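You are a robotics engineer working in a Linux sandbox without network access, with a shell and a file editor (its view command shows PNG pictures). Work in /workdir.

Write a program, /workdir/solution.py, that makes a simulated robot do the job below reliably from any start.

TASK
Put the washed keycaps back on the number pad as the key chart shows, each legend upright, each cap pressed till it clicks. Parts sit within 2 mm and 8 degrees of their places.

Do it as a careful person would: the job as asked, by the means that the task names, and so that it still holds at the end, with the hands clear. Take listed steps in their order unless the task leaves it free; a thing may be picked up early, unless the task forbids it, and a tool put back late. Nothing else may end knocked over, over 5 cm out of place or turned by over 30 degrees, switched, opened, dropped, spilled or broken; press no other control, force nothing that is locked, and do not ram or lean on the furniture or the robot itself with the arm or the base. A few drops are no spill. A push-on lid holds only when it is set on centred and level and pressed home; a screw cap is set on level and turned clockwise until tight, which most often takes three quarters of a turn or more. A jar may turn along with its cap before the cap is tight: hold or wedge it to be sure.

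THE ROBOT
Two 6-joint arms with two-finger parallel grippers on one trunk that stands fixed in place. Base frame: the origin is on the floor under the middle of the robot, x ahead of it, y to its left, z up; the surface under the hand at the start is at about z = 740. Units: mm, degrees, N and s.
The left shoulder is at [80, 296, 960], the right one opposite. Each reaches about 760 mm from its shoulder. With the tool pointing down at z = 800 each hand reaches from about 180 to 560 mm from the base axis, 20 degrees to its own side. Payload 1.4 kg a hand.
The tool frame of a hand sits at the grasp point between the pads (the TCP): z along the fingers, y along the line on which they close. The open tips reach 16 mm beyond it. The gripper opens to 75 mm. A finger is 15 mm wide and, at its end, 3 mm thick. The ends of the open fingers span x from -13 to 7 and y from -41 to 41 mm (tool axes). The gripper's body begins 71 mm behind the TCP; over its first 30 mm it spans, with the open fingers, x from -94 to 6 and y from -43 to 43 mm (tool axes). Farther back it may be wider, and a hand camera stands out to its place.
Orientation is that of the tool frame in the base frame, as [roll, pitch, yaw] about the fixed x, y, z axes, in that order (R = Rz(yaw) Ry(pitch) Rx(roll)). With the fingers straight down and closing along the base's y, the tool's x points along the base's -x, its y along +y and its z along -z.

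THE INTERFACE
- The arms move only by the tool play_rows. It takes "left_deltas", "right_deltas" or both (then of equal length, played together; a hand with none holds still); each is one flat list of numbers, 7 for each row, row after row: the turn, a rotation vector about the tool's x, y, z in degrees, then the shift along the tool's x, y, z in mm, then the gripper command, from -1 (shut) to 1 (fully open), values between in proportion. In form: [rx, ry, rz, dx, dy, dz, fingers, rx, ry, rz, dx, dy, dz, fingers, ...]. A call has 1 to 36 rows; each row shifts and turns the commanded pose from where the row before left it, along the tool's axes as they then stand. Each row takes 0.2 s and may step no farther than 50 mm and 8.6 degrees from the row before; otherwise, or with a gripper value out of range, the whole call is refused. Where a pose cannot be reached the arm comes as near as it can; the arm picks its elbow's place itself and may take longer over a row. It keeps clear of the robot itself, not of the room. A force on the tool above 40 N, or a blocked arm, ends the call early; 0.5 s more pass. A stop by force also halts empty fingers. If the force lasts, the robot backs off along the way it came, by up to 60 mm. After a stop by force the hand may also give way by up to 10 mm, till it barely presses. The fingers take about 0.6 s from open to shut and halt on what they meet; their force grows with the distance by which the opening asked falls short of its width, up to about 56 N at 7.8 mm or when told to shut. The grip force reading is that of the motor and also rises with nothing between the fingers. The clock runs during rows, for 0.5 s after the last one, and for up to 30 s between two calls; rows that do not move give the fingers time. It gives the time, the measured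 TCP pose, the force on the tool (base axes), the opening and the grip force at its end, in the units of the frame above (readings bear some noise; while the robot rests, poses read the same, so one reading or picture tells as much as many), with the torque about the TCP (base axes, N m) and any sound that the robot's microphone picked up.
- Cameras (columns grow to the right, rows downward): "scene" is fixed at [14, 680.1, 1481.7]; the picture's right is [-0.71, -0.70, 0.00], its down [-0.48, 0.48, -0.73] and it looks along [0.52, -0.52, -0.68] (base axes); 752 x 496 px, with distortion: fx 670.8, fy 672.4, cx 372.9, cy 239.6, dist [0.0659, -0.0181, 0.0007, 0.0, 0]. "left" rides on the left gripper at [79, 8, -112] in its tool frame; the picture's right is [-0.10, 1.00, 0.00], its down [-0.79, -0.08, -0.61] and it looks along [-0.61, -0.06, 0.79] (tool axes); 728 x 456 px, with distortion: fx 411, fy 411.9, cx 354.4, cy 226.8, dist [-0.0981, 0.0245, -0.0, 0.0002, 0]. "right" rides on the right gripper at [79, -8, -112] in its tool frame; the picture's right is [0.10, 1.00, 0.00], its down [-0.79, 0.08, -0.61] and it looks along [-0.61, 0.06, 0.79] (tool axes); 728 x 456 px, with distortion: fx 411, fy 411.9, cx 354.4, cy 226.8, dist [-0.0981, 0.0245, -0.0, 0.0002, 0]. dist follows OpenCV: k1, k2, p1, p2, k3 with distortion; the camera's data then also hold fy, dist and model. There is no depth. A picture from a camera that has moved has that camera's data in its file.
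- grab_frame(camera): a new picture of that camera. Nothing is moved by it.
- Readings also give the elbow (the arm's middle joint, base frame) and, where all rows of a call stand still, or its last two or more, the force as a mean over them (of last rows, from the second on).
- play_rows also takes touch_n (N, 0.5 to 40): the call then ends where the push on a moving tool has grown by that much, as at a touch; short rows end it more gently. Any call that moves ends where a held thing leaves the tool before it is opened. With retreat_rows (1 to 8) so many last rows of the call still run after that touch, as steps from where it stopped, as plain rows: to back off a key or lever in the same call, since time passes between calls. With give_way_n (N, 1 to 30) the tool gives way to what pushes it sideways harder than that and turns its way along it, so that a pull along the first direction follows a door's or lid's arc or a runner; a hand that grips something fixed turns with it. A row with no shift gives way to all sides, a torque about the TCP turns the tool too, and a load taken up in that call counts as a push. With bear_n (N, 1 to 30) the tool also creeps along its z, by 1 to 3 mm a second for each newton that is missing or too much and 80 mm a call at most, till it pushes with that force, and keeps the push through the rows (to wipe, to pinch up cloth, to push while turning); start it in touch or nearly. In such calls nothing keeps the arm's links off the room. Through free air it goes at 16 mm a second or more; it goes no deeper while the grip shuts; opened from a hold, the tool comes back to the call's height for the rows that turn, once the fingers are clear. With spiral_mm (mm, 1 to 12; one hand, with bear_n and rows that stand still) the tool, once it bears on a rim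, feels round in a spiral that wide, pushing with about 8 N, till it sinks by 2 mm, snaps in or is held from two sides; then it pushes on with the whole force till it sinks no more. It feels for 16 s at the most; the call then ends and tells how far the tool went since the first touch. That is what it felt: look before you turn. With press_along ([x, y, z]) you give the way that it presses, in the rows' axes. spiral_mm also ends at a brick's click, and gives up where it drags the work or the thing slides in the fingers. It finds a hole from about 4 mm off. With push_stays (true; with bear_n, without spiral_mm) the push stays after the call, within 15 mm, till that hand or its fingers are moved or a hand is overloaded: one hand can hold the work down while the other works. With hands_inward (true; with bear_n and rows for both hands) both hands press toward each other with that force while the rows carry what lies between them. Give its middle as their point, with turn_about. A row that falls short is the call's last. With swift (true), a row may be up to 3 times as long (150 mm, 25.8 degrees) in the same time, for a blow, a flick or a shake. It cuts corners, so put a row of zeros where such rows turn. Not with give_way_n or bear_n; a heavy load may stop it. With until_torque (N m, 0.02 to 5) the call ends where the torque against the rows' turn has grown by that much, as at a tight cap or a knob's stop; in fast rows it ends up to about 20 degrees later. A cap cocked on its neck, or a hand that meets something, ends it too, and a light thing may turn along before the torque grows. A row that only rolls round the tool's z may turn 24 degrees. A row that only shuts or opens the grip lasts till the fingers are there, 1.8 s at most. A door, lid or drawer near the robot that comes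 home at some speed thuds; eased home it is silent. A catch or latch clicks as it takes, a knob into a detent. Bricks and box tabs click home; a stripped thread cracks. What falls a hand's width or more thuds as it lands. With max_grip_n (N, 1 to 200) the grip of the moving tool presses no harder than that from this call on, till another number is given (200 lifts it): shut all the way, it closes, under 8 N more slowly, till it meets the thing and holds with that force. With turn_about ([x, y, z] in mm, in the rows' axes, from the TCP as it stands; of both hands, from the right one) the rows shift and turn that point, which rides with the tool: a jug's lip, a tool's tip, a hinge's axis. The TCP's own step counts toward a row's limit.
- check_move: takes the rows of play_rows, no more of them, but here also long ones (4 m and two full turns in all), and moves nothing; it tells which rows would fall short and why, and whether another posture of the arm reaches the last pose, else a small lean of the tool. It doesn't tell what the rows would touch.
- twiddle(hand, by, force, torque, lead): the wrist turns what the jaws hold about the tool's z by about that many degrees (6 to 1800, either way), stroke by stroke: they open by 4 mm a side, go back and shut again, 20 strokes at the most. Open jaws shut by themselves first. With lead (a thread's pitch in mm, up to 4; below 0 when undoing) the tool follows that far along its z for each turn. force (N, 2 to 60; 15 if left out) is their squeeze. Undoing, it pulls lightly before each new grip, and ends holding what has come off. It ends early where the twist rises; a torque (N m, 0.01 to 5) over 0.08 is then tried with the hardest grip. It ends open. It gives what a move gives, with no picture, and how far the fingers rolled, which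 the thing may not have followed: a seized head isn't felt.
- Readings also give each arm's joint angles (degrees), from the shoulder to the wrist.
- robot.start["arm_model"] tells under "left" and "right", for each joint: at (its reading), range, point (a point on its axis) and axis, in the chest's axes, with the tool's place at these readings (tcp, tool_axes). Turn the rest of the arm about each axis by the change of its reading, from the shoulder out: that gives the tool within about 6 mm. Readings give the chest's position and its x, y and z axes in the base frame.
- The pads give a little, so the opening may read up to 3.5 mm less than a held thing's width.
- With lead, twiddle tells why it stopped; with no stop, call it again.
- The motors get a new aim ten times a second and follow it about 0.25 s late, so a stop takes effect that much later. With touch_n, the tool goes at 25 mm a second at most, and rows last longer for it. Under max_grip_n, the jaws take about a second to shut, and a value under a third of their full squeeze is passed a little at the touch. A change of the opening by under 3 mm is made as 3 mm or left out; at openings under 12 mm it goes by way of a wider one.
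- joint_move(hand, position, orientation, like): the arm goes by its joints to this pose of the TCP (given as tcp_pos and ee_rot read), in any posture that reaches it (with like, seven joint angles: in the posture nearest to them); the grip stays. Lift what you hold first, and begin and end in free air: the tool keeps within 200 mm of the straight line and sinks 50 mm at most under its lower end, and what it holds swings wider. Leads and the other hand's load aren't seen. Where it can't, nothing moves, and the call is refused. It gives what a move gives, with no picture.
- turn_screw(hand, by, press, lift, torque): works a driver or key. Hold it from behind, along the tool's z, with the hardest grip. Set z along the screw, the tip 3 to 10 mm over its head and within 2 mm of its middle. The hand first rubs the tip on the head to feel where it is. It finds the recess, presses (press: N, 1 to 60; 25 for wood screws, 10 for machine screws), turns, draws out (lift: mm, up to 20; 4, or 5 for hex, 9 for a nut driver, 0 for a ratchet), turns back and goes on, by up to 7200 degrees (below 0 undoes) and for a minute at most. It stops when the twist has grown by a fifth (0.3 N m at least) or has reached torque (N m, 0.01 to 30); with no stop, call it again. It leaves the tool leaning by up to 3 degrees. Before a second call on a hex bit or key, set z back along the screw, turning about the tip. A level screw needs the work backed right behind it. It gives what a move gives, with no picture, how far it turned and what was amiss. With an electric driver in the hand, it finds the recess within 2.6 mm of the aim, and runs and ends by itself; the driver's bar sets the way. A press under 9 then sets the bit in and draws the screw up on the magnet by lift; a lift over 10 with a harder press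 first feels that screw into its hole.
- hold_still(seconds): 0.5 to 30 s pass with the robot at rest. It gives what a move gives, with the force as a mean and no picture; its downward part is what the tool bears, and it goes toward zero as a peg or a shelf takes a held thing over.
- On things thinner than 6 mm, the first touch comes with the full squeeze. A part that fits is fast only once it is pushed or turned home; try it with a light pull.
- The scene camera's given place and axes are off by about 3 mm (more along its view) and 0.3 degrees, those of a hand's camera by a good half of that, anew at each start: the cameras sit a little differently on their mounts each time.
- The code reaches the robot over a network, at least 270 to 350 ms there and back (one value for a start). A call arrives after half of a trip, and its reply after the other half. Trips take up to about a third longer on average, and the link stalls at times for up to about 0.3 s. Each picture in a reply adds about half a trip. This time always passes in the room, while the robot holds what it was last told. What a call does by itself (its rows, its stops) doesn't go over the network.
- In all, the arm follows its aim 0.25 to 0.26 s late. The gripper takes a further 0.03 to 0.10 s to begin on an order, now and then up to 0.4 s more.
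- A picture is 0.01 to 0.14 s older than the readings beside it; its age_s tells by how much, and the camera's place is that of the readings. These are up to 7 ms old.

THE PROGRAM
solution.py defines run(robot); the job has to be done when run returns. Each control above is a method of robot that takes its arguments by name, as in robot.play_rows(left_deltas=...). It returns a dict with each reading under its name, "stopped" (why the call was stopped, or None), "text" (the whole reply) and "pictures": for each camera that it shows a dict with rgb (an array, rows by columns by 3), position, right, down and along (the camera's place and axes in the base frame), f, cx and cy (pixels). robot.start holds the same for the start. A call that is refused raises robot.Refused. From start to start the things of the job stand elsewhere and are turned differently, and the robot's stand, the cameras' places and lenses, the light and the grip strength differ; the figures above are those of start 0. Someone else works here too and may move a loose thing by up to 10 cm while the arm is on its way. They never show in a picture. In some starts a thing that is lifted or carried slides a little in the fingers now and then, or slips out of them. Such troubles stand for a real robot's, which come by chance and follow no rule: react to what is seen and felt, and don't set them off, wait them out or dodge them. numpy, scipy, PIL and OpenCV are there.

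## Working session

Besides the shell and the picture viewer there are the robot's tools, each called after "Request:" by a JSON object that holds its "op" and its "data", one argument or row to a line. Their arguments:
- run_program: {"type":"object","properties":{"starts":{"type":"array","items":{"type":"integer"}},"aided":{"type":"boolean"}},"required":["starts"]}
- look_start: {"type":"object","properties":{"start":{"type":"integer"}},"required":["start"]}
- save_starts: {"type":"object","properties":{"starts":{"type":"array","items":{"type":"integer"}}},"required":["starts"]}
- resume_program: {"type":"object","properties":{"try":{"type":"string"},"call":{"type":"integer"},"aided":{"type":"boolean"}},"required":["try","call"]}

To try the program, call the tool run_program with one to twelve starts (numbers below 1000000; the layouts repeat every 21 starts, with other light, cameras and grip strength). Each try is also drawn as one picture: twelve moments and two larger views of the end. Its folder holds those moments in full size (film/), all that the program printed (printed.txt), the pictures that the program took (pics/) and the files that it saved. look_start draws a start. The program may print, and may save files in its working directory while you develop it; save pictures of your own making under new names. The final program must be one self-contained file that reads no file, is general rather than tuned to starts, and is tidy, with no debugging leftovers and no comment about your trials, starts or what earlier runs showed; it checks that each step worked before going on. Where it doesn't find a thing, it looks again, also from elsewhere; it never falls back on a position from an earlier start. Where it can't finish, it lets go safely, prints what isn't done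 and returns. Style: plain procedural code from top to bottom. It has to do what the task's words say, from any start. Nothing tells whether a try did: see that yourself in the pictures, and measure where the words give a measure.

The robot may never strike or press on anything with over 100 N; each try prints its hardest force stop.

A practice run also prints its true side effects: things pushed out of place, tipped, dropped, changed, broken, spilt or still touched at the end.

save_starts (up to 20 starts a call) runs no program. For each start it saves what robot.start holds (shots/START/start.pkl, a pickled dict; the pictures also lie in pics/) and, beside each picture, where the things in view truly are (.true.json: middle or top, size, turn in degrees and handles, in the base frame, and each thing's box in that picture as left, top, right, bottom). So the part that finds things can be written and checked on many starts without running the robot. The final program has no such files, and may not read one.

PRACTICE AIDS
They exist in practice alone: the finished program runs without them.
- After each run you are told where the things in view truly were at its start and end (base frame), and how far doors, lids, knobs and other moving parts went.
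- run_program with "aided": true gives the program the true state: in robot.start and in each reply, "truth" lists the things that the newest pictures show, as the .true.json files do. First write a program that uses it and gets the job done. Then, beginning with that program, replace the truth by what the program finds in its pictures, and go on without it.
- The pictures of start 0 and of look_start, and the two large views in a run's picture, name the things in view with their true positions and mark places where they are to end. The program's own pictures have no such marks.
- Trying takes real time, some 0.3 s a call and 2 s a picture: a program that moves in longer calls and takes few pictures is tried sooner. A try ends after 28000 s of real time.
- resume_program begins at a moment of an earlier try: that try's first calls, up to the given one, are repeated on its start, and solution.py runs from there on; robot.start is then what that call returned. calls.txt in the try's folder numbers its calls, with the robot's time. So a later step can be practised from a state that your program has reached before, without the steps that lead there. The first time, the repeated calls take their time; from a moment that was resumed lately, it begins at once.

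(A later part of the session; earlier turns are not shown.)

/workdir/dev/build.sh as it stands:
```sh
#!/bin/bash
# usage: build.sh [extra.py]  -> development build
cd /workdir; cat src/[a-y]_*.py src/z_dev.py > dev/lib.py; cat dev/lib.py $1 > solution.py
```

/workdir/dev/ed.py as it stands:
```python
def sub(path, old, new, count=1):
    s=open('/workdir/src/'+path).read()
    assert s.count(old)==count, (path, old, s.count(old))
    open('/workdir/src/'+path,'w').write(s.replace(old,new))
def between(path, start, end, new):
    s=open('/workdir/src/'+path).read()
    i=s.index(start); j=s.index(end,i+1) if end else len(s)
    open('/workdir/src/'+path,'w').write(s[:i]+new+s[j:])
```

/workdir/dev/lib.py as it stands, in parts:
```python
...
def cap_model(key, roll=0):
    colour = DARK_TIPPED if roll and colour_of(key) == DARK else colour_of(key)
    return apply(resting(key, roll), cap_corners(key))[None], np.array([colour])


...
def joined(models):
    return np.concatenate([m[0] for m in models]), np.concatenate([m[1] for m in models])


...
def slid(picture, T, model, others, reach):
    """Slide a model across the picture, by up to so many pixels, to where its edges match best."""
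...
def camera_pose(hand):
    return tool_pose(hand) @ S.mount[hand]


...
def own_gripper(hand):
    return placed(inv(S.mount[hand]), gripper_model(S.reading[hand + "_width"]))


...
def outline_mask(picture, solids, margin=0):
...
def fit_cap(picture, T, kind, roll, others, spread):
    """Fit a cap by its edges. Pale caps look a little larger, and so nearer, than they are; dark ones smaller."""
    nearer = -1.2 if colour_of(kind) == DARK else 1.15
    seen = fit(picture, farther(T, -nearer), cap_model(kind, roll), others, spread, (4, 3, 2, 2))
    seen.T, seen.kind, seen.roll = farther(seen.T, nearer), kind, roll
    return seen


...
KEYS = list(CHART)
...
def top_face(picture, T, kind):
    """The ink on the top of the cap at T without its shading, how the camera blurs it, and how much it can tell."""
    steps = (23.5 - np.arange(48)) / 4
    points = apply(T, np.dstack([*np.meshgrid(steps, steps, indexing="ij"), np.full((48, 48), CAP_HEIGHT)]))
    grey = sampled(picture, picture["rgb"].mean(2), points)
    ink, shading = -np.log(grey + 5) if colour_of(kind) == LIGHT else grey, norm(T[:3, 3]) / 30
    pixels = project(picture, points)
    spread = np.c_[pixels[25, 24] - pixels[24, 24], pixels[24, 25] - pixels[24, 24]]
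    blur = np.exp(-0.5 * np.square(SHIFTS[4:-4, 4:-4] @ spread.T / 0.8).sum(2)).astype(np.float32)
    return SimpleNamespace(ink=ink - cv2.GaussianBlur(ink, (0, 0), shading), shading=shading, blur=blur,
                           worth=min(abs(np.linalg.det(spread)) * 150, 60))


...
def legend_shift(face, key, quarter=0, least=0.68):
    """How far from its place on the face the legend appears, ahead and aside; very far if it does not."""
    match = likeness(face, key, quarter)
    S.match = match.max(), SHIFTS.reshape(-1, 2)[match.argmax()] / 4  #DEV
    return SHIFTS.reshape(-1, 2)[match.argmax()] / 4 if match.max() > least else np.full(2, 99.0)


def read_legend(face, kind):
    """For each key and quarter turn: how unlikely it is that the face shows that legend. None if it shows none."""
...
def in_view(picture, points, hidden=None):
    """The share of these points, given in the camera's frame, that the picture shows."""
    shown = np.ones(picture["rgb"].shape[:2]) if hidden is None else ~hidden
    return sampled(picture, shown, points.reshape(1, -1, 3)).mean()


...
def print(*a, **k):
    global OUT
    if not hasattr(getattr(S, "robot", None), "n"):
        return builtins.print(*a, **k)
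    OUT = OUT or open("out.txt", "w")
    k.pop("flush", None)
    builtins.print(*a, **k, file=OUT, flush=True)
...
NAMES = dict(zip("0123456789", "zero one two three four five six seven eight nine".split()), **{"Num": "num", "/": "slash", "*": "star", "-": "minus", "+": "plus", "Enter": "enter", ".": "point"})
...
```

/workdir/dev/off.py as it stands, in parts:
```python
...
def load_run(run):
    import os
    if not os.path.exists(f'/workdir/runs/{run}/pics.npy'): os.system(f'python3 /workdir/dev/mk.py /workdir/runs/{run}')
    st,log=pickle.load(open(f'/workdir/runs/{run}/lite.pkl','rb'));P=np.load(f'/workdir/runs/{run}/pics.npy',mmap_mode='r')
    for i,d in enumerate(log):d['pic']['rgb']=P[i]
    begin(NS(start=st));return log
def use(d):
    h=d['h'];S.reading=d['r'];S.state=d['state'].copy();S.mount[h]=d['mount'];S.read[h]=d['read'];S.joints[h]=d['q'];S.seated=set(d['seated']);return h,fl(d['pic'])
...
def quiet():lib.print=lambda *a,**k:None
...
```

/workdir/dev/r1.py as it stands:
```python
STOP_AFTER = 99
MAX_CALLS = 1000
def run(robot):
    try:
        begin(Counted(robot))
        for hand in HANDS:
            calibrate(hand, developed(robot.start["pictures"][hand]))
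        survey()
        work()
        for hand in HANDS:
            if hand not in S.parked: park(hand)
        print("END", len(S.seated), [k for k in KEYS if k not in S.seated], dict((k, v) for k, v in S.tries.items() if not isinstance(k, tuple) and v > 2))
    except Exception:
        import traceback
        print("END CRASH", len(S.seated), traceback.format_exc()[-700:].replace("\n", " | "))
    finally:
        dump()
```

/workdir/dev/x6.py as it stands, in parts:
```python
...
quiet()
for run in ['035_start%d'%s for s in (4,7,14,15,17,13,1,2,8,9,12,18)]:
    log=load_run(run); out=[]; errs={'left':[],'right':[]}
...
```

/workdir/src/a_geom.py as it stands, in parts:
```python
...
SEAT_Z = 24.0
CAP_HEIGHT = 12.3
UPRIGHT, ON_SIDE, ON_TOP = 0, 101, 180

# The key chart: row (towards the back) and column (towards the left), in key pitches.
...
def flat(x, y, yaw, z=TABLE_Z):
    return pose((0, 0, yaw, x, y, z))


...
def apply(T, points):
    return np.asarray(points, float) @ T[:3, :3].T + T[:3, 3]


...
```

```bash
cd /workdir && cat > dev/p1.py <<'E'
import sys; sys.path.insert(0,'dev')
from ed import *
sub('e_legend.py','np.full((48, 48), CAP_HEIGHT)]))','np.full((48, 48), LEGEND_Z)]))')
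sub('a_geom.py','CAP_HEIGHT = 12.3\n','CAP_HEIGHT = 12.3\nLEGEND_Z = 11.8\n')
E
python3 dev/p1.py; bash dev/build.sh dev/r1.py
cat > dev/x7.py <<'E'
import sys; sys.path.insert(0,'dev')
from off import *
import lib,collections
quiet()
D=collections.defaultdict(list)
for run in ['035_start%d'%s for s in (4,7,14,15,17,13,1,2,8,9,12,18)]:
    log=load_run(run)
    for d in log:
      p=None
      for key in ('+','0','/','5'):
        th=[t for t in d['truth'] or [] if NAMES[key]+' keycap' in t['name']]
        if not th or th[0]['centre'][2]>747: continue
        if p is None: h,p=use(d)
        t=th[0]; T=inv(camera_pose(h))@flat(*t['centre'][:2],t['yaw']+90)
        if T[2,3]>260 or in_view(p,apply(T,cap_model(key)[0]))<0.99: continue
        front=[own_gripper(h)]
        s=fit_cap(p,slid(p,T,cap_model(key),front,18),key,0,front,(1.5,1.5,6,4,4,4))
        face=apply(s.T,[(x,y,CAP_HEIGHT) for x in (-5,0,5) for y in (-5,0,5)])
        if s.share<0.6 or in_view(p,face,outline_mask(p,joined(front)[0]))<0.99: continue
        f=top_face(p,s.T,key); sh=legend_shift(f,key); r=inv(s.T)[:3,3]; db=read_legend(f,key)
        if sh[0]<50 and db is not None: D[key].append([*sh,r[0]/r[2],r[1]/r[2],db[KEYS.index(key),2]-db[KEYS.index(key),0],norm(r)])
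for k,v in D.items():
    v=np.array(v); print(k,len(v),'mean',v[:,:2].mean(0),'sd',v[:,:2].std(0),'slope',np.polyfit(v[:,2],v[:,0],1),np.polyfit(v[:,3],v[:,1],1),'margin',np.percentile(v[:,4],[0,5,25,50,75]))
E
python3 dev/x7.py
```

```text
/ 50 mean [-0.44  0.19] sd [0.8 0.5] slope [-0.63 -0.05] [-1.04  0.03] margin [0. 0. 0. 0. 0.]
5 80 mean [0.18 0.35] sd [0.92 0.75] slope [-0.97 -0.05] [-0.99  0.11] margin [-2.63 -0.94 21.78 35.41 40.  ]
0 170 mean [ 0.37 -0.05] sd [0.87 0.73] slope [-0.9   0.03] [-0.87  0.14] margin [0. 0. 0. 0. 0.]
+ 64 mean [-0.34  0.11] sd [1.22 0.45] slope [-1.02 -0.07] [-0.98  0.09] margin [-19.55 -17.99 -11.24  -2.45  22.2 ]
```

```bash
cd /workdir && sed -i 's/^LEGEND_Z = 11.8/LEGEND_Z = 12.8/' src/a_geom.py && bash dev/build.sh dev/r1.py && python3 dev/x7.py
```

```text
/ 86 mean [0.11 0.05] sd [0.29 0.21] slope [0.05 0.09] [0.11 0.06] margin [0. 0. 0. 0. 0.]
5 214 mean [-0.06  0.08] sd [0.24 0.23] slope [ 0.12 -0.05] [0.13 0.11] margin [ 0.16  2.9  12.48 19.72 34.94]
0 371 mean [0.02 0.08] sd [0.37 0.33] slope [0.25 0.07] [0.25 0.09] margin [0. 0. 0. 0. 0.]
+ 102 mean [-0.03  0.09] sd [0.18 0.21] slope [ 0.06 -0.02] [0.12 0.08] margin [-1.85  2.63  4.7   6.99  9.31]
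```

```bash
cd /workdir; wc -l src/*.py; cat dev/build.sh; cat dev/r1.py; cat src/z_dev.py
```

```text
  147 src/a_geom.py
  219 src/b_edges.py
  261 src/c_motion.py
  169 src/d_see.py
   79 src/e_legend.py
  272 src/f_world.py
  268 src/g_plan.py
  429 src/h_act.py
   75 src/z_dev.py
 1919 total
#!/bin/bash
# usage: build.sh [extra.py]  -> development build
cd /workdir; cat src/[a-y]_*.py src/z_dev.py > dev/lib.py; cat dev/lib.py $1 > solution.py
STOP_AFTER = 99
MAX_CALLS = 1000
def run(robot):
    try:
        begin(Counted(robot))
        for hand in HANDS:
            calibrate(hand, developed(robot.start["pictures"][hand]))
        survey()
        work()
        for hand in HANDS:
            if hand not in S.parked: park(hand)
        print("END", len(S.seated), [k for k in KEYS if k not in S.seated], dict((k, v) for k, v in S.tries.items() if not isinstance(k, tuple) and v > 2))
    except Exception:
        import traceback
        print("END CRASH", len(S.seated), traceback.format_exc()[-700:].replace("\n", " | "))
    finally:
        dump()
DEBUG = True
import pickle, time, copy
np.set_printoptions(precision=2, suppress=True, linewidth=200)
LOG = []
WALL_TIME = {}
T0 = time.time()
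class Counted:
    def __init__(self, robot, n=0, start=None):
        self.r, self.n, self.Refused, self.truth = robot, n, robot.Refused, robot.start.get("truth")
        self.start = dict(start or {}, **robot.start)
        if start: self.start.update({k: start[k] for k in ("arm_model", "chest position", "pictures")})
    def __getattr__(self, name):
        def call(**k):
            self.n += 1
            if self.n > MAX_CALLS: raise RuntimeError('too many calls')
            t0 = time.time(); r = getattr(self.r, name)(**k); WALL_TIME[name] = WALL_TIME.get(name, 0) + np.array([1, time.time() - t0])
            if r.get("truth"): self.truth = r["truth"]
            return r
        return call
def true_of(word):
    return [(t["name"][:-7], t.get("centre"), t.get("yaw"), {k: v for k, v in t.items() if k not in ("name", "centre", "yaw", "size", "box")}) for t in S.robot.truth or [] if word in t["name"]]
def trace(hand, n):
    r = S.reading
    extra = [l for l in r["text"].split("\n") if not l.startswith(("left", "right", "chest", "time_s"))]
    print("   #%d t %.0f %s %2d rows p" % (S.robot.n, r["time_s"], hand[0], n), r[hand + "_tcp_pos"], "aim-q", S.aim_joints[hand] - S.joints[hand], "F", r[hand + "_force"], "w", r[hand + "_width"], r[hand + "_finger_force"], extra or "", flush=True)
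def keep(hand, picture, reply, tag=""):
    picture["n"] = len(LOG)
    LOG.append(dict(h=hand, pic=dict(reply["pictures"][hand], marks=picture.setdefault("marks", [])), call=S.robot.n, truth=reply.get("truth"), tag=tag, r={k: v for k, v in S.reading.items() if k not in ("pictures", "truth")}, state=S.state.copy(), mount=S.mount[hand].copy(), aim=dict(S.aim_joints), seated=set(S.seated), read=S.read[hand], q=S.joints[hand]))
def plain_start():
    return {k: v for k, v in S.robot.start.items() if k not in ("truth",)}
def dump():
    pickle.dump((plain_start(), LOG), open("log.pkl", "wb"))
def checkpoint():
    d = {k: v for k, v in vars(S).items() if k != "robot"}
    d["reading"] = {k: v for k, v in S.reading.items() if k not in ("pictures", "truth")}
    d.pop("views", None)
    pickle.dump((plain_start() if not getattr(S, "saved", 0) else None, d), open("ck%d.pkl" % S.robot.n, "wb")); S.saved = S.robot.n if not getattr(S, "saved", 0) else S.saved
    print("checkpoint", S.robot.n, "wall %.0f cpu %.0f" % (time.time() - T0, time.process_time()), WALL_TIME, flush=True)
def restore(robot, folder, n):
    start, d = pickle.load(open("/workdir/runs/%s/ck%d.pkl" % (folder, n), "rb"))
    start = start or pickle.load(open("/workdir/runs/%s/ck%d.pkl" % (folder, d["saved"]), "rb"))[0]
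    vars(S).update(d)
    S.robot = Counted(robot, n, start); S.views = survey_views(); S.saved = 0
import builtins
OUT = None
def print(*a, **k):
    global OUT
    if not hasattr(getattr(S, "robot", None), "n"):
        return builtins.print(*a, **k)
    OUT = OUT or open("out.txt", "w")
    k.pop("flush", None)
    builtins.print(*a, **k, file=OUT, flush=True)
np.set_printoptions(legacy="1.25")
STOP_AFTER = 99
MAX_CALLS = 1100
NAMES = dict(zip("0123456789", "zero one two three four five six seven eight nine".split()), **{"Num": "num", "/": "slash", "*": "star", "-": "minus", "+": "plus", "Enter": "enter", ".": "point"})
def true_of_key(key):
    return [(t["centre"], t["yaw"], t["tilt"], t["foot_top_z"]) for t in S.robot.truth or [] if "keycap" in t["name"] and (NAMES.get(key, "?") in t["name"] or key == "." and "dot" in t["name"])]
def restore_at(robot, folder, n):
    import glob, re
    k = max(x for x in (int(re.findall(r"ck(\d+)", f)[0]) for f in glob.glob("/workdir/runs/%s/ck*.pkl" % folder)) if x <= n)
    restore(robot, folder, k); S.robot.n = n
    if k < n:
        take_reading(robot.start); S.fresh = {h: 0 for h in HANDS}
        S.aim, S.aim_joints = dict(S.read), dict(S.joints)
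        S.opening = {h: 0 if S.reading[h + "_finger_force"] > 3 else S.reading[h + "_width"] for h in HANDS}
        S.parked = {h for h in S.parked if S.read[h][2, 3] > 900}
MISHAPS = []
def mishap(hand):
    """dev test of the recovery code: open the fingers over the pad"""
    if MISHAPS and MISHAPS[0][0] <= len(S.seated) and S.held is not None:
        _, dx, dy, dz = MISHAPS.pop(0)
        print("  MISHAP", dx, dy, dz)
        go(hand, shift(dx, dy, dz) @ tool_pose(hand))
        send(hand, [S.reading[hand + "_width"] + 12]); send(hand, [0], max_grip_n=25)
```

```bash
cd /workdir; cat src/a_geom.py src/c_motion.py
```

```text
"""Put the keycaps back on the number pad, guided by the hand cameras.

Units are mm and degrees. Poses are 4 x 4 matrices. A cap's frame sits in the middle
of its underside, x towards the top of its legend; the pad's frame sits on the table
under the middle of the keys, x towards the maker's name.
"""
from collections import Counter
from functools import cache, partial
from itertools import product
from types import SimpleNamespace

import cv2
import numpy as np
from numpy.linalg import inv, norm
from scipy.ndimage import gaussian_filter1d, maximum_filter1d
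from scipy.optimize import linear_sum_assignment

TABLE_Z = 740.0
PITCH = 19.05
PLATE_Z = 16.0
STEM_TOP = 28.3
SEAT_Z = 24.0
CAP_HEIGHT = 12.3
LEGEND_Z = 12.8
UPRIGHT, ON_SIDE, ON_TOP = 0, 101, 180

# The key chart: row (towards the back) and column (towards the left), in key pitches.
CHART = {"Num": (2, 1.5), "/": (2, 0.5), "*": (2, -0.5), "-": (2, -1.5),
         "7": (1, 1.5), "8": (1, 0.5), "9": (1, -0.5), "+": (0.5, -1.5),
         "4": (0, 1.5), "5": (0, 0.5), "6": (0, -0.5),
         "1": (-1, 1.5), "2": (-1, 0.5), "3": (-1, -0.5), "Enter": (-1.5, -1.5),
         "0": (-2, 1), ".": (-2, -0.5)}

MAT, CASE, PLATE, BLACK, RED, LIGHT, DARK, ORANGE, FINGER, DARK_TIPPED = range(10)
COLOURS = np.array([(62, 108, 78), (60, 74, 92), (130, 138, 132), (22, 26, 28), (125, 35, 35),
                    (128, 143, 114), (56, 70, 66), (160, 85, 25), (38, 42, 40), (56, 70, 66)], float)

HANDS = ("left", "right")
JOINTS = [0, 1, 3, 4, 5, 6]
FRICTION = np.array([0.46, 1.4, 0.5, 0.7, 0.64, 0.6])
STIFFNESS = np.array([1.4, 1.4, 1.4, 0.2, 0.2, 0.2])
SHOULDER_OUT, UPPER_ARM, FOREARM, WRIST_LINK, WRIST, STRAIGHT_ELBOW = 20, 264, 252.2, 74, (-44, 0, -166.25), 13.76
MOUNT = {"left": (-28.46, -31.36, 91.76, 79, 8, -112), "right": (-30.59, -27.72, 81.1, 79, -8, -112)}

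S = SimpleNamespace()


# ---------------------------------------------------------------- poses

def turn(vector):
    return cv2.Rodrigues(np.radians(np.asarray(vector, float)))[0]


def turn_vector(R):
    sine = np.array([R[2, 1] - R[1, 2], R[0, 2] - R[2, 0], R[1, 0] - R[0, 1]]) / 2
    size, cosine = norm(sine), (np.trace(R) - 1) / 2
    if cosine < -0.99:
        return np.degrees(cv2.Rodrigues(np.ascontiguousarray(R))[0].ravel())
    return np.degrees(sine * (np.arctan2(size, cosine) / size if size > 1e-9 else 1))


def frame(R, position):
    T = np.eye(4)
    T[:3, :3], T[:3, 3] = R, position
    return T


def pose(six):
    return frame(turn(six[:3]), six[3:])


def six(T):
    return np.r_[turn_vector(T[:3, :3]), T[:3, 3]]


def shift(x, y, z):
    return frame(np.eye(3), (x, y, z))


def flat(x, y, yaw, z=TABLE_Z):
    return pose((0, 0, yaw, x, y, z))


def yaw_of(T):
    return np.degrees(np.arctan2(T[1, 0], T[0, 0]))


def wrap(angle, period=360):
    return (angle + period / 2) % period - period / 2


def apply(T, points):
    return np.asarray(points, float) @ T[:3, :3].T + T[:3, 3]


def difference(A, B):
    """The turn and the shift, in the outer frame, that take pose B to pose A."""
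    return np.r_[turn_vector(A[:3, :3] @ B[:3, :3].T), A[:3, 3] - B[:3, 3]]


def moved(T, change):
    return frame(turn(change[:3]) @ T[:3, :3], T[:3, 3] + change[3:])


# ---------------------------------------------------------------- arm kinematics

def forward(hand, q):
    """The tool's pose at joint angles q, and its change for a degree of each joint."""
    model = S.robot.start["arm_model"][hand]
    R, t, points, axes = np.eye(3), np.array(S.robot.start["chest position"]), [], []
    for angle, i in zip(q, JOINTS):
        axis, point = np.array(model["axis"][i]), np.array(model["point"][i])
        axis /= norm(axis)
        points.append(R @ point + t)
        axes.append(R @ axis)
        step = turn(axis * (angle - model["at"][i]))
        t, R = t + R @ (point - step @ point), R @ step
    u, _, v = np.linalg.svd(R @ np.array(model["tool_axes"]).T)
    T = frame(u @ v, R @ model["tcp"] + t)
    return T, np.c_[axes, np.radians(np.cross(axes, T[:3, 3] - points))].T


def arm_base(hand):
    return np.add(S.robot.start["chest position"], S.robot.start["arm_model"][hand]["point"][0]) * (1, 1, 0)


def inverse(hand, T):
    """Joint angles for a tool pose, elbow up. Beyond its reach the arm points at the pose, not quite stretched."""
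    mirror = 1 if hand == "left" else -1
    wrist = apply(T, WRIST) - arm_base(hand)
    heading = np.degrees(np.arctan2(wrist[1], wrist[0]))
    M = turn((0, 0, -heading)) @ T[:3, :3] * (-1, 1, -1)
    pitch, side, roll = np.arctan2(M[0, 2], M[2, 2]), -np.arcsin(M[1, 2]), np.arctan2(M[1, 0], M[1, 1])
    out = norm(wrist[:2]) + WRIST_LINK * np.sin(pitch) - SHOULDER_OUT
    up = wrist[2] + WRIST_LINK * np.cos(pitch) - S.robot.start["chest position"][2]
    bend = np.arccos(np.clip((out ** 2 + up ** 2 - UPPER_ARM ** 2 - FOREARM ** 2) / (2 * UPPER_ARM * FOREARM), -1, 0.97))
    lean = np.arctan2(out, up) - np.arctan2(FOREARM * np.sin(bend), UPPER_ARM + FOREARM * np.cos(bend))
    lean, bend, pitch, side, roll = np.degrees([lean, bend, pitch, side, roll])
    bend += STRAIGHT_ELBOW
    return np.array([-mirror * heading, lean, bend, 180 + pitch - lean - bend, 90 + mirror * side, mirror * roll])


def read_pose(reply, hand):
    roll, pitch, yaw = reply[hand + "_ee_rot"]
    return frame(turn((0, 0, yaw)) @ turn((0, pitch, 0)) @ turn((roll, 0, 0)), reply[hand + "_tcp_pos"])


# ---------------------------------------------------------------- where the hands truly are

# Per arm the filter holds: four joint offsets that turn the tool, an offset of its place in the base
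# and in the tool frame, five terms that vary with posture, and a local rest that fades as the arm moves.
ARM_SPREAD = np.r_[0.8, 3.5, 3.5, 3.5, [4] * 6, [2] * 5]
LOCAL_SPREAD = np.array([0.35, 0.35, 0.35, 1.5, 1.5, 1.5])
ARM_STATE = {"left": slice(0, 21), "right": slice(21, 42)}
LOCAL_STATE = {"left": slice(15, 21), "right": slice(36, 42)}
PAD_STATE = slice(42, 45)


def error_terms(hand, q):
    """How the filter's state turns and shifts the tool at joint angles q."""
    T, J = forward(hand, q)
    terms = np.zeros((6, 45))
    arm = terms[:, ARM_STATE[hand]]
    arm[:3, :4] = J[:3, [0, 3, 4, 5]]
    arm[3:, 4:15] = np.c_[np.eye(3), T[:3, :3] - S.home[hand][0][:3, :3], (J - S.home[hand][1])[3:, :5]]
    arm[:, 15:] = np.eye(6)
    return terms


def pose_at(hand, q):
    """Where the tool truly stands at the joint readings q."""
    return moved(forward(hand, q)[0], error_terms(hand, q) @ S.state)


def tool_pose(hand):
    return moved(S.read[hand], error_terms(hand, S.joints[hand]) @ S.state)


def camera_pose(hand):
    return tool_pose(hand) @ S.mount[hand]


def joints_for(hand, T):
    """The joint readings at which the tool truly stands at T."""
    q = inverse(hand, T)
    for _ in range(2):
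        q = inverse(hand, moved(T, -error_terms(hand, q) @ S.state))
    return q


def pad_pose():
    return flat(*S.state[PAD_STATE])


def learn(hand, seen, on_pad=False):
    """Update the filter from a fitted thing that lies flat on the table, or from the pad as a landmark."""
    tool = tool_pose(hand)
    found = tool @ S.mount[hand] @ seen.T
    expected = pad_pose() if on_pad else flat(found[0, 3], found[1, 3], yaw_of(found))
    terms = error_terms(hand, S.joints[hand])
    terms[3:] += np.radians(np.cross(terms[:3].T, found[:3, 3] - tool[:3, 3])).T
    terms[[3, 4, 2], PAD_STATE] = -np.eye(3)
    axes = np.kron(np.eye(2), found[:3, :3])
    floor = np.diag(np.square([0.15] * 3 + [0.2] * 3 if on_pad else [2] * 3 + [0.5] * 3))
    noise = axes @ inv(seen.information + 1e-4 * np.eye(6)) @ axes.T * 0.6 + floor
    rows = slice(None) if on_pad else [0, 1, 5]
    terms, noise, error = terms[rows], noise[rows][:, rows], difference(expected, found)[rows]
    if error @ np.linalg.solve(terms @ S.doubt @ terms.T + noise, error) > 35:
        print("      SURPRISE", on_pad, error)  #DEV
        if not on_pad:
            return
        S.doubt[PAD_STATE, PAD_STATE] += np.diag(np.square([50, 50, 20]))
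    gain = S.doubt @ terms.T @ inv(terms @ S.doubt @ terms.T + noise)
    S.state = S.state + gain @ error
    S.doubt = S.doubt - gain @ terms @ S.doubt
    S.doubt = (S.doubt + S.doubt.T) / 2


def take_pose(hand, T, q):
    """Note a new reading of the tool's pose; what was learnt locally fades with the way gone."""
    at, J = forward(hand, q)
    q = q + np.linalg.solve(J, difference(T, at))
    keep, local = np.exp(-(norm(q - S.joints[hand]) + 0.2) / 25), LOCAL_STATE[hand]
    S.state[local] *= keep
    S.doubt[local] *= keep
    S.doubt[:, local] *= keep
    S.doubt[local, local] += np.diag((1 - keep ** 2) * LOCAL_SPREAD ** 2)
    S.read[hand], S.joints[hand] = T, q


def take_reading(reply):
    S.reading = reply
    for hand in HANDS:
        take_pose(hand, read_pose(reply, hand), np.array(reply[hand + "_joint angles"])[JOINTS])


def begin(robot):
    S.robot, S.reading = robot, robot.start
    S.read = {hand: read_pose(robot.start, hand) for hand in HANDS}
    S.joints = {hand: np.array(robot.start[hand + "_joint angles"])[JOINTS] for hand in HANDS}
    S.aim, S.aim_joints = dict(S.read), dict(S.joints)
    S.opening = {hand: S.reading[hand + "_width"] for hand in HANDS}
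    S.mount = {hand: pose(MOUNT[hand]) for hand in HANDS}
    S.calibrated, S.fresh = {hand: 0 for hand in HANDS}, {hand: 0 for hand in HANDS}
    S.seated, S.caps, S.held, S.pad_found = set(), [], None, False
    S.tries, S.trim, S.pad_before, S.mislaid = Counter(), np.zeros(6), None, None
    S.bare, S.parked = np.zeros(MAP.shape[:2], bool), set()
    S.home = {hand: forward(hand, (0, 40, 80, 40, 90, 0)) for hand in HANDS}
    S.state = np.zeros(45)
    S.doubt = np.diag(np.r_[ARM_SPREAD, LOCAL_SPREAD, ARM_SPREAD, LOCAL_SPREAD, 100, 100, 20] ** 2)
    S.unknown, S.views = search_area(), survey_views()


# ---------------------------------------------------------------- moving

LIFTING, WRIST_JOINTS = [1, 3], [3, 4, 5]
FIRM, GENTLE = 25, 4


def friction(hand, q):
    """How far each joint's aim must lead it before it moves. The shoulder's grows as the arm reaches out."""
    radius = norm((forward(hand, q)[0][:3, 3] - arm_base(hand))[:2])
    return FRICTION + (0, np.interp(radius, (250, 340, 470, 640), (-0.7, -0.28, 0.02, 0.3)), 0, 0, 0, 0)


def send(hand, aims, **options):
    """Aim the joints at a list of angles, a row each; an entry may also be a new opening. Gives what was heard."""
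    S.parked.discard(hand)
    S.fresh[hand] -= 1
    rows = []
    for aim in aims:
        if np.ndim(aim) == 0:
            S.opening[hand], aim = aim, S.aim_joints[hand]
        step = six(inv(S.aim[hand]) @ forward(hand, aim)[0])
        parts = int(max(norm(step[:3]) / 7.5, norm(step[3:]) / 40)) + 1
        for between in np.linspace(S.aim_joints[hand], aim, parts + 1)[1:]:
            T = forward(hand, between)[0]
            rows.append([*six(inv(S.aim[hand]) @ T), min(S.opening[hand] / 37.5 - 1, 1)])
            S.aim[hand] = T
        S.aim_joints[hand] = aim
    heard = ""
    for first in range(0, len(rows), 36):
        take_reading(S.robot.play_rows(**{hand + "_deltas": np.ravel(rows[first:first + 36]).tolist()}, **options))
        heard += " ".join(line for line in S.reading["text"].splitlines() if line.startswith("heard"))
        if S.reading["stopped"] or "out of reach" in S.reading["text"]:
            S.aim[hand], S.aim_joints[hand], S.fresh[hand] = S.read[hand], S.joints[hand], 0
            break
    trace(hand, len(rows))  #DEV
    return heard


def renew_aim(hand):
    """When the commanded pose is in doubt, send the arm to where it stands, so that it is known exactly."""
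    if S.fresh[hand] > 0:
        return
    try:
        reply = S.robot.joint_move(hand=hand, position=S.reading[hand + "_tcp_pos"],
                                   orientation=S.reading[hand + "_ee_rot"])
    except S.robot.Refused:
        print("      RENEW REFUSED")  #DEV
        return
    S.aim[hand], S.aim_joints[hand], S.fresh[hand] = S.read[hand], S.joints[hand], 40
    take_reading(reply)


def paced(hand, path):
    """Add steps to a path where the joints' offsets change quickly, as in a stretched arm, or the tool would swing out."""
    stops = [S.joints[hand]] + path
    offsets = [np.linalg.solve(forward(hand, q)[1], error_terms(hand, q) @ S.state) for q in stops]
    counts = abs(np.diff(offsets, axis=0)).max(1).astype(int) + 2
    return [q for start, end, count in zip(stops, path, counts) for q in np.linspace(start, end, count)[1:]]


def play(hand, path):
    """Lead the joints through a list of angles with their friction made up for, and leave them slack."""
    path, aims, side = paced(hand, path), [], np.zeros(6)
    for before, q in zip([S.joints[hand]] + path, path):
        side = np.clip(side + (q - before) / 0.1, -1, 1)
        aims.append(q + side * friction(hand, q))
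    send(hand, aims + aims[-1:] + path[-1:], max_grip_n=GENTLE)
    if (abs(S.joints[hand] - path[-1]) > FRICTION + 0.6).any():
        S.fresh[hand] = 0


def grip_pose(tilt, ahead, height):
    """The tool's pose over a point: leaning outwards, the fingers' lowest corners so far ahead and above."""
    R = turn((0, 180 - tilt, 0))
    return frame(R, (ahead, 0, height) - R @ TIP)


def eased(start, end, count):
    return [start + (end - start) * (1 - np.cos(a)) / 2 for a in np.linspace(0, np.pi, count + 1)[1:]]


def tip_error(hand, q, T):
    return difference(T @ shift(*TIP), pose_at(hand, q) @ shift(*TIP))


def solved(hand, q, T, joints, scale=np.diag([0.02, 0.02, 0.2, 1, 1, 1])):
    """The angles that, from q and by these joints alone, bring the fingertips nearest to where they are at T."""
    q = q.copy()
    for _ in range(3):
        q[joints] += np.linalg.lstsq(scale @ forward(hand, q)[1][:, joints], scale @ tip_error(hand, q, T))[0]
    return q


def raised(hand, q, height):
    return solved(hand, q, shift(0, 0, height) @ pose_at(hand, q), LIFTING)


def rise(hand, height):
    play(hand, [raised(hand, S.joints[hand], height * part) for part in (0.04, 0.1, 0.2, 0.35, 0.6, 1)])


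def settle(hand, q, height):
    """Come down on to joint angles q from this height, allowing for how far the last descents here missed."""
    renew_aim(hand)
    end = q - S.trim
    top = raised(hand, end, height)
    short = pose_at(hand, top)[2, 3] - tool_pose(hand)[2, 3]
    start = [raised(hand, S.joints[hand], short)] if short > 0 else []
    play(hand, start + [top + (end - top) * part for part in (0, 0, 0.35, 0.65, 0.87, 1)])
    S.trim = S.trim + np.clip(S.joints[hand] - q, -1, 1) * (0, 0.5, 0.15, 0.3, 0, 0)
    print("      miss", S.joints[hand] - q)  #DEV


def reach(hand, T, height, tolerance):
    """Bring the fingertips to within a tolerance of a pose: ahead, aside and in height.

    The joints stick and slip, so as few as will do are used: kicks of the wrist, or else a new descent."""
    scale = np.kron(np.eye(2), turn((0, 0, -yaw_of(T)))) / np.r_[3, 3, 2, tolerance][:, None]
    error = lambda q: abs(scale @ tip_error(hand, q, T)).max()
    kick, step = np.ones(6), np.zeros(6)
    for attempt in range(8):
        q, allowed = S.joints[hand], 1 + 0.06 * attempt
        print("      reach", scale @ tip_error(hand, q, T))  #DEV
        if error(q) < allowed or attempt and S.reading["stopped"]:
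            return
        last, step = step, solved(hand, q, T, WRIST_JOINTS, scale) - q
        if error(q + step) < allowed - 0.25 and abs(step[3:5]).max() < 1.2:
            step[abs(step) < 0.08] = 0
            kick = np.where(step * last > 0.5 * last ** 2, kick + 0.15, 1)
            send(hand, [q + step + np.sign(step) * kick * FRICTION] * 3 + [q + step])
        else:
            goal, step = solved(hand, q, T, [1] + WRIST_JOINTS, scale), np.zeros(6)
            settle(hand, goal if error(goal) < 0.75 else joints_for(hand, T), height)


def lower(hand, T, beyond, squeeze=GENTLE):
    """Go straight down to a pose and aim so far beyond it, so that what is met is pressed lightly."""
    q, end = S.joints[hand], solved(hand, S.joints[hand], T, LIFTING)
    past = raised(hand, end, -beyond)
    path = paced(hand, eased(q, end, 8)[1:]) + [end + (past - end) * part for part in (0.3, 0.6, 1, 1)]
    return send(hand, [p + np.sign(past - q) * friction(hand, q) for p in path], max_grip_n=squeeze)


def push(hand, force):
    """Press straight down on what holds the tool up, by aiming each joint as far ahead as its spring needs."""
    give = -np.degrees(forward(hand, S.joints[hand])[1][5]) / 1000 / STIFFNESS
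    aim = S.joints[hand] + give * force + friction(hand, S.joints[hand]) * (0, 1, 1, 0, 0, 0)
    return send(hand, np.linspace(S.aim_joints[hand], aim, 5)[[1, 2, 3, 4, 4]])


def ease_off(hand):
    """Take the push off the tool, so that it stays where it is when the fingers open."""
    send(hand, [(S.aim_joints[hand] + S.joints[hand]) / 2, S.joints[hand], S.joints[hand]])
```

```bash
cd /workdir; cat src/f_world.py
```

```text
# ---------------------------------------------------------------- keeping track of the things

CELL = 2.5
MAP = np.dstack(np.meshgrid(np.arange(50, 950, CELL), np.arange(-600, 750, CELL), TABLE_Z, indexing="ij"))
COARSE = MAP[::6, ::6]
PAD_MAP = np.dstack(np.meshgrid(np.arange(-80, 90, 0.5), np.arange(-70, 70, 0.5), 26, indexing="ij"))


def in_view(picture, points, hidden=None):
    """The share of these points, given in the camera's frame, that the picture shows."""
    shown = np.ones(picture["rgb"].shape[:2]) if hidden is None else ~hidden
    return sampled(picture, shown, points.reshape(1, -1, 3)).mean()


def see_pad(hand, picture, front):
    """Fit the pad where it is expected or, failing that, wherever it is. Gives its pose in the camera's frame."""
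    model, T = pad_model(S.seated), inv(camera_pose(hand)) @ pad_pose()
    good = lambda seen: seen.share > 0.66 - 0.008 * len(S.seated) and seen.count > 150
    if S.pad_found:
        shown = in_view(picture, apply(T, [seat(key)[:3, 3] for key in KEYS]), outline_mask(picture, joined(front)[0]))
        if shown < 0.3 or T[2, 3] > 420:
            return None
        seen = fit(picture, slid(picture, T, model, front, 30), model, front, (3, 3, 3, 8, 8, 8))
        print("      pad %.2f %d shown %.1f" % (seen.share, seen.count, shown), difference(camera_pose(hand) @ seen.T, pad_pose()))  #DEV
        if good(seen):
            S.doubt[PAD_STATE, PAD_STATE] += np.diag(np.square([0.3, 0.3, 0.15]))
            learn(hand, seen, on_pad=True)
            return seen.T
        if seen.share > 0.45 or seen.points < 300 or not is_steep(T):
            return None
        S.pad_found = False
    seen = search_pad(hand, picture, front)
    print("      search %.2f %d" % (seen.share, seen.count), six(camera_pose(hand) @ seen.T))  #DEV
    if not good(seen):
        return None
    T = camera_pose(hand) @ seen.T
    S.state[PAD_STATE], S.pad_found = (T[0, 3], T[1, 3], yaw_of(T)), True
    S.doubt[PAD_STATE, PAD_STATE] += np.diag(np.square([50, 50, 20]))
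    learn(hand, seen, on_pad=True)
    return seen.T


def add_reading(cap, picture, T, hidden):
    """Read the legend of a cap that stands at T in the camera's frame, if its top is in plain view."""
    face = apply(T, [(x, y, CAP_HEIGHT) for x in (-5, 0, 5) for y in (-5, 0, 5)])
    doubt = read_legend(top_face(picture, T, cap.kind), cap.kind) if in_view(picture, face, hidden) > 0.99 else None
    if doubt is not None:
        total = np.minimum(cap.doubt, 0.75 * UNLIKELY) + doubt
        cap.doubt, cap.read = total - total.min(), True


def model_of(cap, T):
    return placed(T, cap_model(cap.kind, cap.roll))


def gap(A, B):
    return norm((A - B)[:2, 3])


def forget(cap):
    S.caps = [other for other in S.caps if other is not cap]


def is_listed(cap):
    return any(other is cap for other in S.caps)


def lose(cap, T):
    """Forget a cap, and mark the mat around T for a new search."""
    print("   LOSE", cap.key, cap.roll, T[:3, 3])  #DEV
    forget(cap)
    if cap.read or cap.roll:
        S.unknown[norm(COARSE[..., :2] - T[:2, 3], axis=2) < 130] = 3


def is_steep(T):
    """Does the camera look down steeply on what stands at T in its frame?"""
    return -T[:3, 2] @ T[:3, 3] > 0.65 * norm(T[:3, 3])


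def is_on_pad(T):
    return S.pad_found and (abs(apply(inv(pad_pose()), T[:3, 3])[:2] - (5, 0)) < (64, 48)).all()


def new_cap(kind, roll, T):
    doubt = np.array([[10.0 * (colour_of(key) != colour_of(kind))] * 4 for key in KEYS])
    return SimpleNamespace(kind=kind, roll=roll, T=T, doubt=doubt, key=None, seen=None,
                           read=False, steep=False, distance=np.inf)


def note_cap(hand, picture, seen, cap, hidden):
    """Enter a fitted cap in the list of loose caps; cap is the entry that it is thought to belong to."""
    T, distance = camera_pose(hand) @ seen.T, norm(seen.T[:3, 3]) + (0 if seen.whole else 300)
    twist = lambda: wrap(yaw_of(T) - yaw_of(cap.T), symmetry(cap.kind, cap.roll))
    if cap is not None and ((seen.kind, seen.roll) != (cap.kind, cap.roll) or abs(twist()) > 20):
        if distance > max(cap.distance, 220):
            return
        forget(cap)
    if not is_listed(cap):
        cap = new_cap(seen.kind, seen.roll, T)
        S.caps.append(cap)
    yaw = yaw_of(cap.T) + twist()
    if distance < cap.distance + 60 or distance < 220:
        cap.T, cap.distance = flat(*T[:2, 3], yaw), distance
    cap.seen, cap.steep = seen.T @ flat(0, 0, yaw - yaw_of(T), 0), cap.steep or distance < 260 and is_steep(seen.T)
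    if seen.share > 0.6 and not cap.roll:
        add_reading(cap, picture, cap.seen, hidden)


def follow_cap(picture, to_camera, cap, front):
    """Fit a listed cap where it is expected, if that is near and in view."""
    T, model = to_camera @ cap.T, cap_model(cap.kind, cap.roll)
    if T[2, 3] > 250 or in_view(picture, apply(T, model[0])) < 0.7:
        return None
    others = front + [model_of(other, to_camera @ other.T) for other in S.caps
                      if other is not cap and norm(other.T - cap.T) < 60]
    seen = fit_cap(picture, slid(picture, T, model, others, 18), cap.kind, cap.roll, others, (1.5, 1.5, 6, 4, 4, 4))
    seen.whole, seen.cap = True, cap
    trusted = cap.read or cap.roll and not is_steep(T)
    least = 0.4 if cap.roll and cap.steep else 0.6 if trusted else 0.85
    return seen if seen.count > 25 and seen.share > least else None


def see_caps(hand, picture, front):
    """Follow the listed caps, find those that are new in the picture, and drop entries that are bare or double."""
    to_camera, hidden = inv(camera_pose(hand)), outline_mask(picture, joined(front)[0])
    followed = []
    for cap in sorted(S.caps, key=lambda cap: (not cap.read, cap.distance)):
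        cap.seen, seen = None, follow_cap(picture, to_camera, cap, front)
        if seen is not None and any(norm((seen.T - other.T)[:3, 3]) < 13 for other in followed):
            forget(cap)
        elif seen is not None:
            followed.append(seen)
    found = find_caps(hand, picture, front + [model_of(seen, seen.T) for seen in followed])
    for seen in followed + found:
        if seen.whole and seen.share > 0.75 and not seen.roll:
            learn(hand, seen)
    for seen in followed:
        note_cap(hand, picture, seen, seen.cap, hidden)
    to_camera = inv(camera_pose(hand))
    for seen in found:
        T = camera_pose(hand) @ seen.T
        near = [cap for cap in S.caps if gap(cap.T, T) < (22 if cap.seen is None else 13)]
        if all(cap.seen is None for cap in near) and not is_on_pad(T):
            note_cap(hand, picture, seen, min(near, key=lambda cap: gap(cap.T, T), default=None), hidden)
    bare, around = ~picture["things"] & ~hidden, block((0, 0), 7, 4, 0, CAP_HEIGHT)
    for cap in [cap for cap in S.caps if cap.seen is None]:
        doubled = any(other.seen is not None and gap(cap.T, other.T) < 32 and other.distance < cap.distance + 60
                      for other in S.caps)
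        if doubled or in_view(picture, apply(to_camera @ cap.T, around), ~bare) > 0.95:
            lose(cap, cap.T)
    points = apply(to_camera, MAP)
    S.bare |= (sampled(picture, bare, points) > 0.99) & (points[..., 2] < 600)


def felt_height(hand, cap):
    """How high on its tapered sides the fingers hold the cap, by how far they have closed."""
    extra = extra_size(cap.kind)[abs(cap.grip[:2, 1]).argmax()]
    return (17.95 + 2 * extra - S.reading[hand + "_width"] - 0.016 * S.reading[hand + "_finger_force"]) / 0.4


def squared(grip):
    """The grip after the shut fingers have centred the cap and turned its sides parallel to their faces."""
    twist = np.degrees(np.arctan2(-grip[0, 1], grip[1, 1]))
    R, tip = turn((0, 0, -wrap(twist, 90))) @ grip[:3, :3], apply(grip, TIP)
    tip[abs(R[:2, 1]).argmax()] = 0
    return frame(R, tip - R @ TIP)


def see_held(hand, picture, cap, others):
    """Check by its legend that the held cap has not moved; if it has, or is newly gripped, measure how it is held."""
    i, quarter = divmod(cap.doubt.argmin(), 4)
    mark = lambda T: legend_shift(top_face(picture, T, cap.kind), KEYS[i], quarter, 0.3)
    cap.seen = T = inv(cap.grip @ S.mount[hand])
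    if cap.roll or cap.mark is not None and norm(mark(T) - cap.mark) < 0.6:
        print("      held", S.match, "w", S.reading[hand + "_width"])  #DEV
        return
    print("      moved?", mark(T), S.match[0], cap.mark, "tip", apply(cap.grip, TIP), "felt %.1f" % felt_height(hand, cap))  #DEV
    spread = (2.5, 2.5, 2.5, 1.2, 1.2, 1.2) if cap.mark is None else (6, 6, 6, 2, 2, 2)
    seen = fit_cap(picture, slid(picture, T, cap_model(cap.kind), others, 15), cap.kind, UPRIGHT, others, spread)
    slope = -seen.T[:3, 2] @ seen.T[:3, 3] / norm(seen.T[:3, 3])
    excess = felt_height(hand, cap) - apply(inv(S.mount[hand] @ seen.T), TIP)[2]
    grip = squared(inv(S.mount[hand] @ farther(seen.T, excess * slope / (slope ** 2 + 0.18))))
    cap.seen = inv(grip @ S.mount[hand])
    print("      REFIT %.2f %d" % (seen.share, seen.count), "turn", six(cap.grip @ S.mount[hand] @ cap.seen)[:3], "tip", apply(inv(S.mount[hand] @ cap.seen), TIP), "excess %.1f" % excess, mark(cap.seen), S.match[0])  #DEV
    if seen.share > 0.55 and abs(excess) < 2.2 and norm(mark(cap.seen)) < 2.1:
        cap.grip, cap.mark = grip, mark(cap.seen)
    else:
        cap.seen = None


def look(hand):
    """Take a picture and bring all that is known up to date."""
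    picture = snapshot(hand)
    if S.reading[hand + "_width"] > 70:
        calibrate(hand, picture)
    front = [own_gripper(hand)]
    held = [] if S.held is None else [model_of(S.held, inv(S.held.grip @ S.mount[hand]))]
    S.pad_seen = see_pad(hand, picture, front + held)
    if S.pad_found:
        T = inv(camera_pose(hand)) @ pad_pose() if S.pad_seen is None else S.pad_seen
        front.append(placed(T, pad_model(S.seated)))
    if held:
        see_held(hand, picture, S.held, front)
    see_caps(hand, picture, front + held)
    name_caps()
    return picture


def name_caps():
    """Give each loose upright cap the key that fits best with all the legends read."""
    for cap in S.caps:
        cap.key = None
    caps = [cap for cap in S.caps if not cap.roll and (cap.read or cap.distance < 420)]
    keys = [key for key in KEYS if key not in S.seated and (S.held is None or key != S.held.key)]
    if caps and keys:
        doubts = [[cap.doubt[KEYS.index(key)].min() + cap.distance / 200 + 3 * (not cap.read) for key in keys]
                  for cap in caps]
        for i, j in zip(*linear_sum_assignment(doubts)):
            caps[i].key = keys[j]


def sits_on_stem(picture, key):
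    """Does the key's legend stand upright in its place on the pad?"""
    return norm(legend_shift(top_face(picture, S.pad_seen @ seat(key), key), key, least=0.55)) < 2


def stem_shows(picture, key):
    points = apply(S.pad_seen @ seat(key), [[(x, y, 0) for x in (-1, 0, 1) for y in (-1, 0, 1)]])
    red, green, blue = sampled(picture, picture["rgb"], points).mean((0, 1))
    return red > 1.5 * green and blue > 0.7 * green


def pad_from_above(hand, picture):
    """The picture of the pad as if taken from straight above, and where it shows neither the hand nor a listed cap."""
    points = apply(S.pad_seen, PAD_MAP)
    known = [own_gripper(hand)] + [model_of(cap, cap.seen) for cap in S.caps if cap.seen is not None]
    return SimpleNamespace(hand=hand, rgb=sampled(picture, picture["rgb"], points),
                           shown=sampled(picture, ~outline_mask(picture, joined(known)[0], 4), points) > 0.99,
                           things=sampled(picture, picture["things"], points) > 0.5)


def stray_points(now, before):
    """Points on whatever has come to lie on the pad between two pictures of it; None if nothing has."""
    change = norm(cv2.GaussianBlur(now.rgb - before.rgb, (0, 0), 1.5), axis=2)
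    mask = ((change > 15) & now.shown & before.shown & now.things).astype(np.uint8)
    for operation, size in ((cv2.MORPH_OPEN, 3), (cv2.MORPH_CLOSE, 13), (cv2.MORPH_OPEN, 15)):
        mask = cv2.morphologyEx(mask, operation, cv2.getStructuringElement(cv2.MORPH_ELLIPSE, (size, size)))
    labels = cv2.connectedComponents(mask)[1]
    areas = np.bincount(labels.ravel(), mask.ravel()) / 4
    print("  stray area", areas.max())  #DEV
    if areas.max() < 100:
        return None
    points, camera = PAD_MAP[labels == areas.argmax()], inv(S.pad_seen)[:3, 3]
    heights = height_map(placed(pad_pose(), pad_model(S.seated))[0])[tuple(cells(apply(pad_pose(), points)).T)]
    level = np.percentile(heights, 80) + 6
    return apply(pad_pose(), camera + (points - camera) * (level - camera[2]) / (points[0, 2] - camera[2]))


def upright_turns(cap):
    """The turns about its own axis after which the cap's frame may point to the top of its legend."""
    doubt = np.zeros(4) if cap.key is None else cap.doubt[KEYS.index(cap.key)]
    return [90 * quarter for quarter in np.argsort(doubt) if doubt[quarter] < doubt.min() + 6]


def is_sure(cap):
    others = [cap.doubt[i].min() for i, key in enumerate(KEYS) if key != cap.key and key not in S.seated]
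    turns = upright_turns(cap)
    return (cap.doubt[KEYS.index(cap.key)].min() + 12 < min(others, default=UNLIKELY)
            and (len(turns) == 1 or cap.key in ("0", "/", "+")))
```

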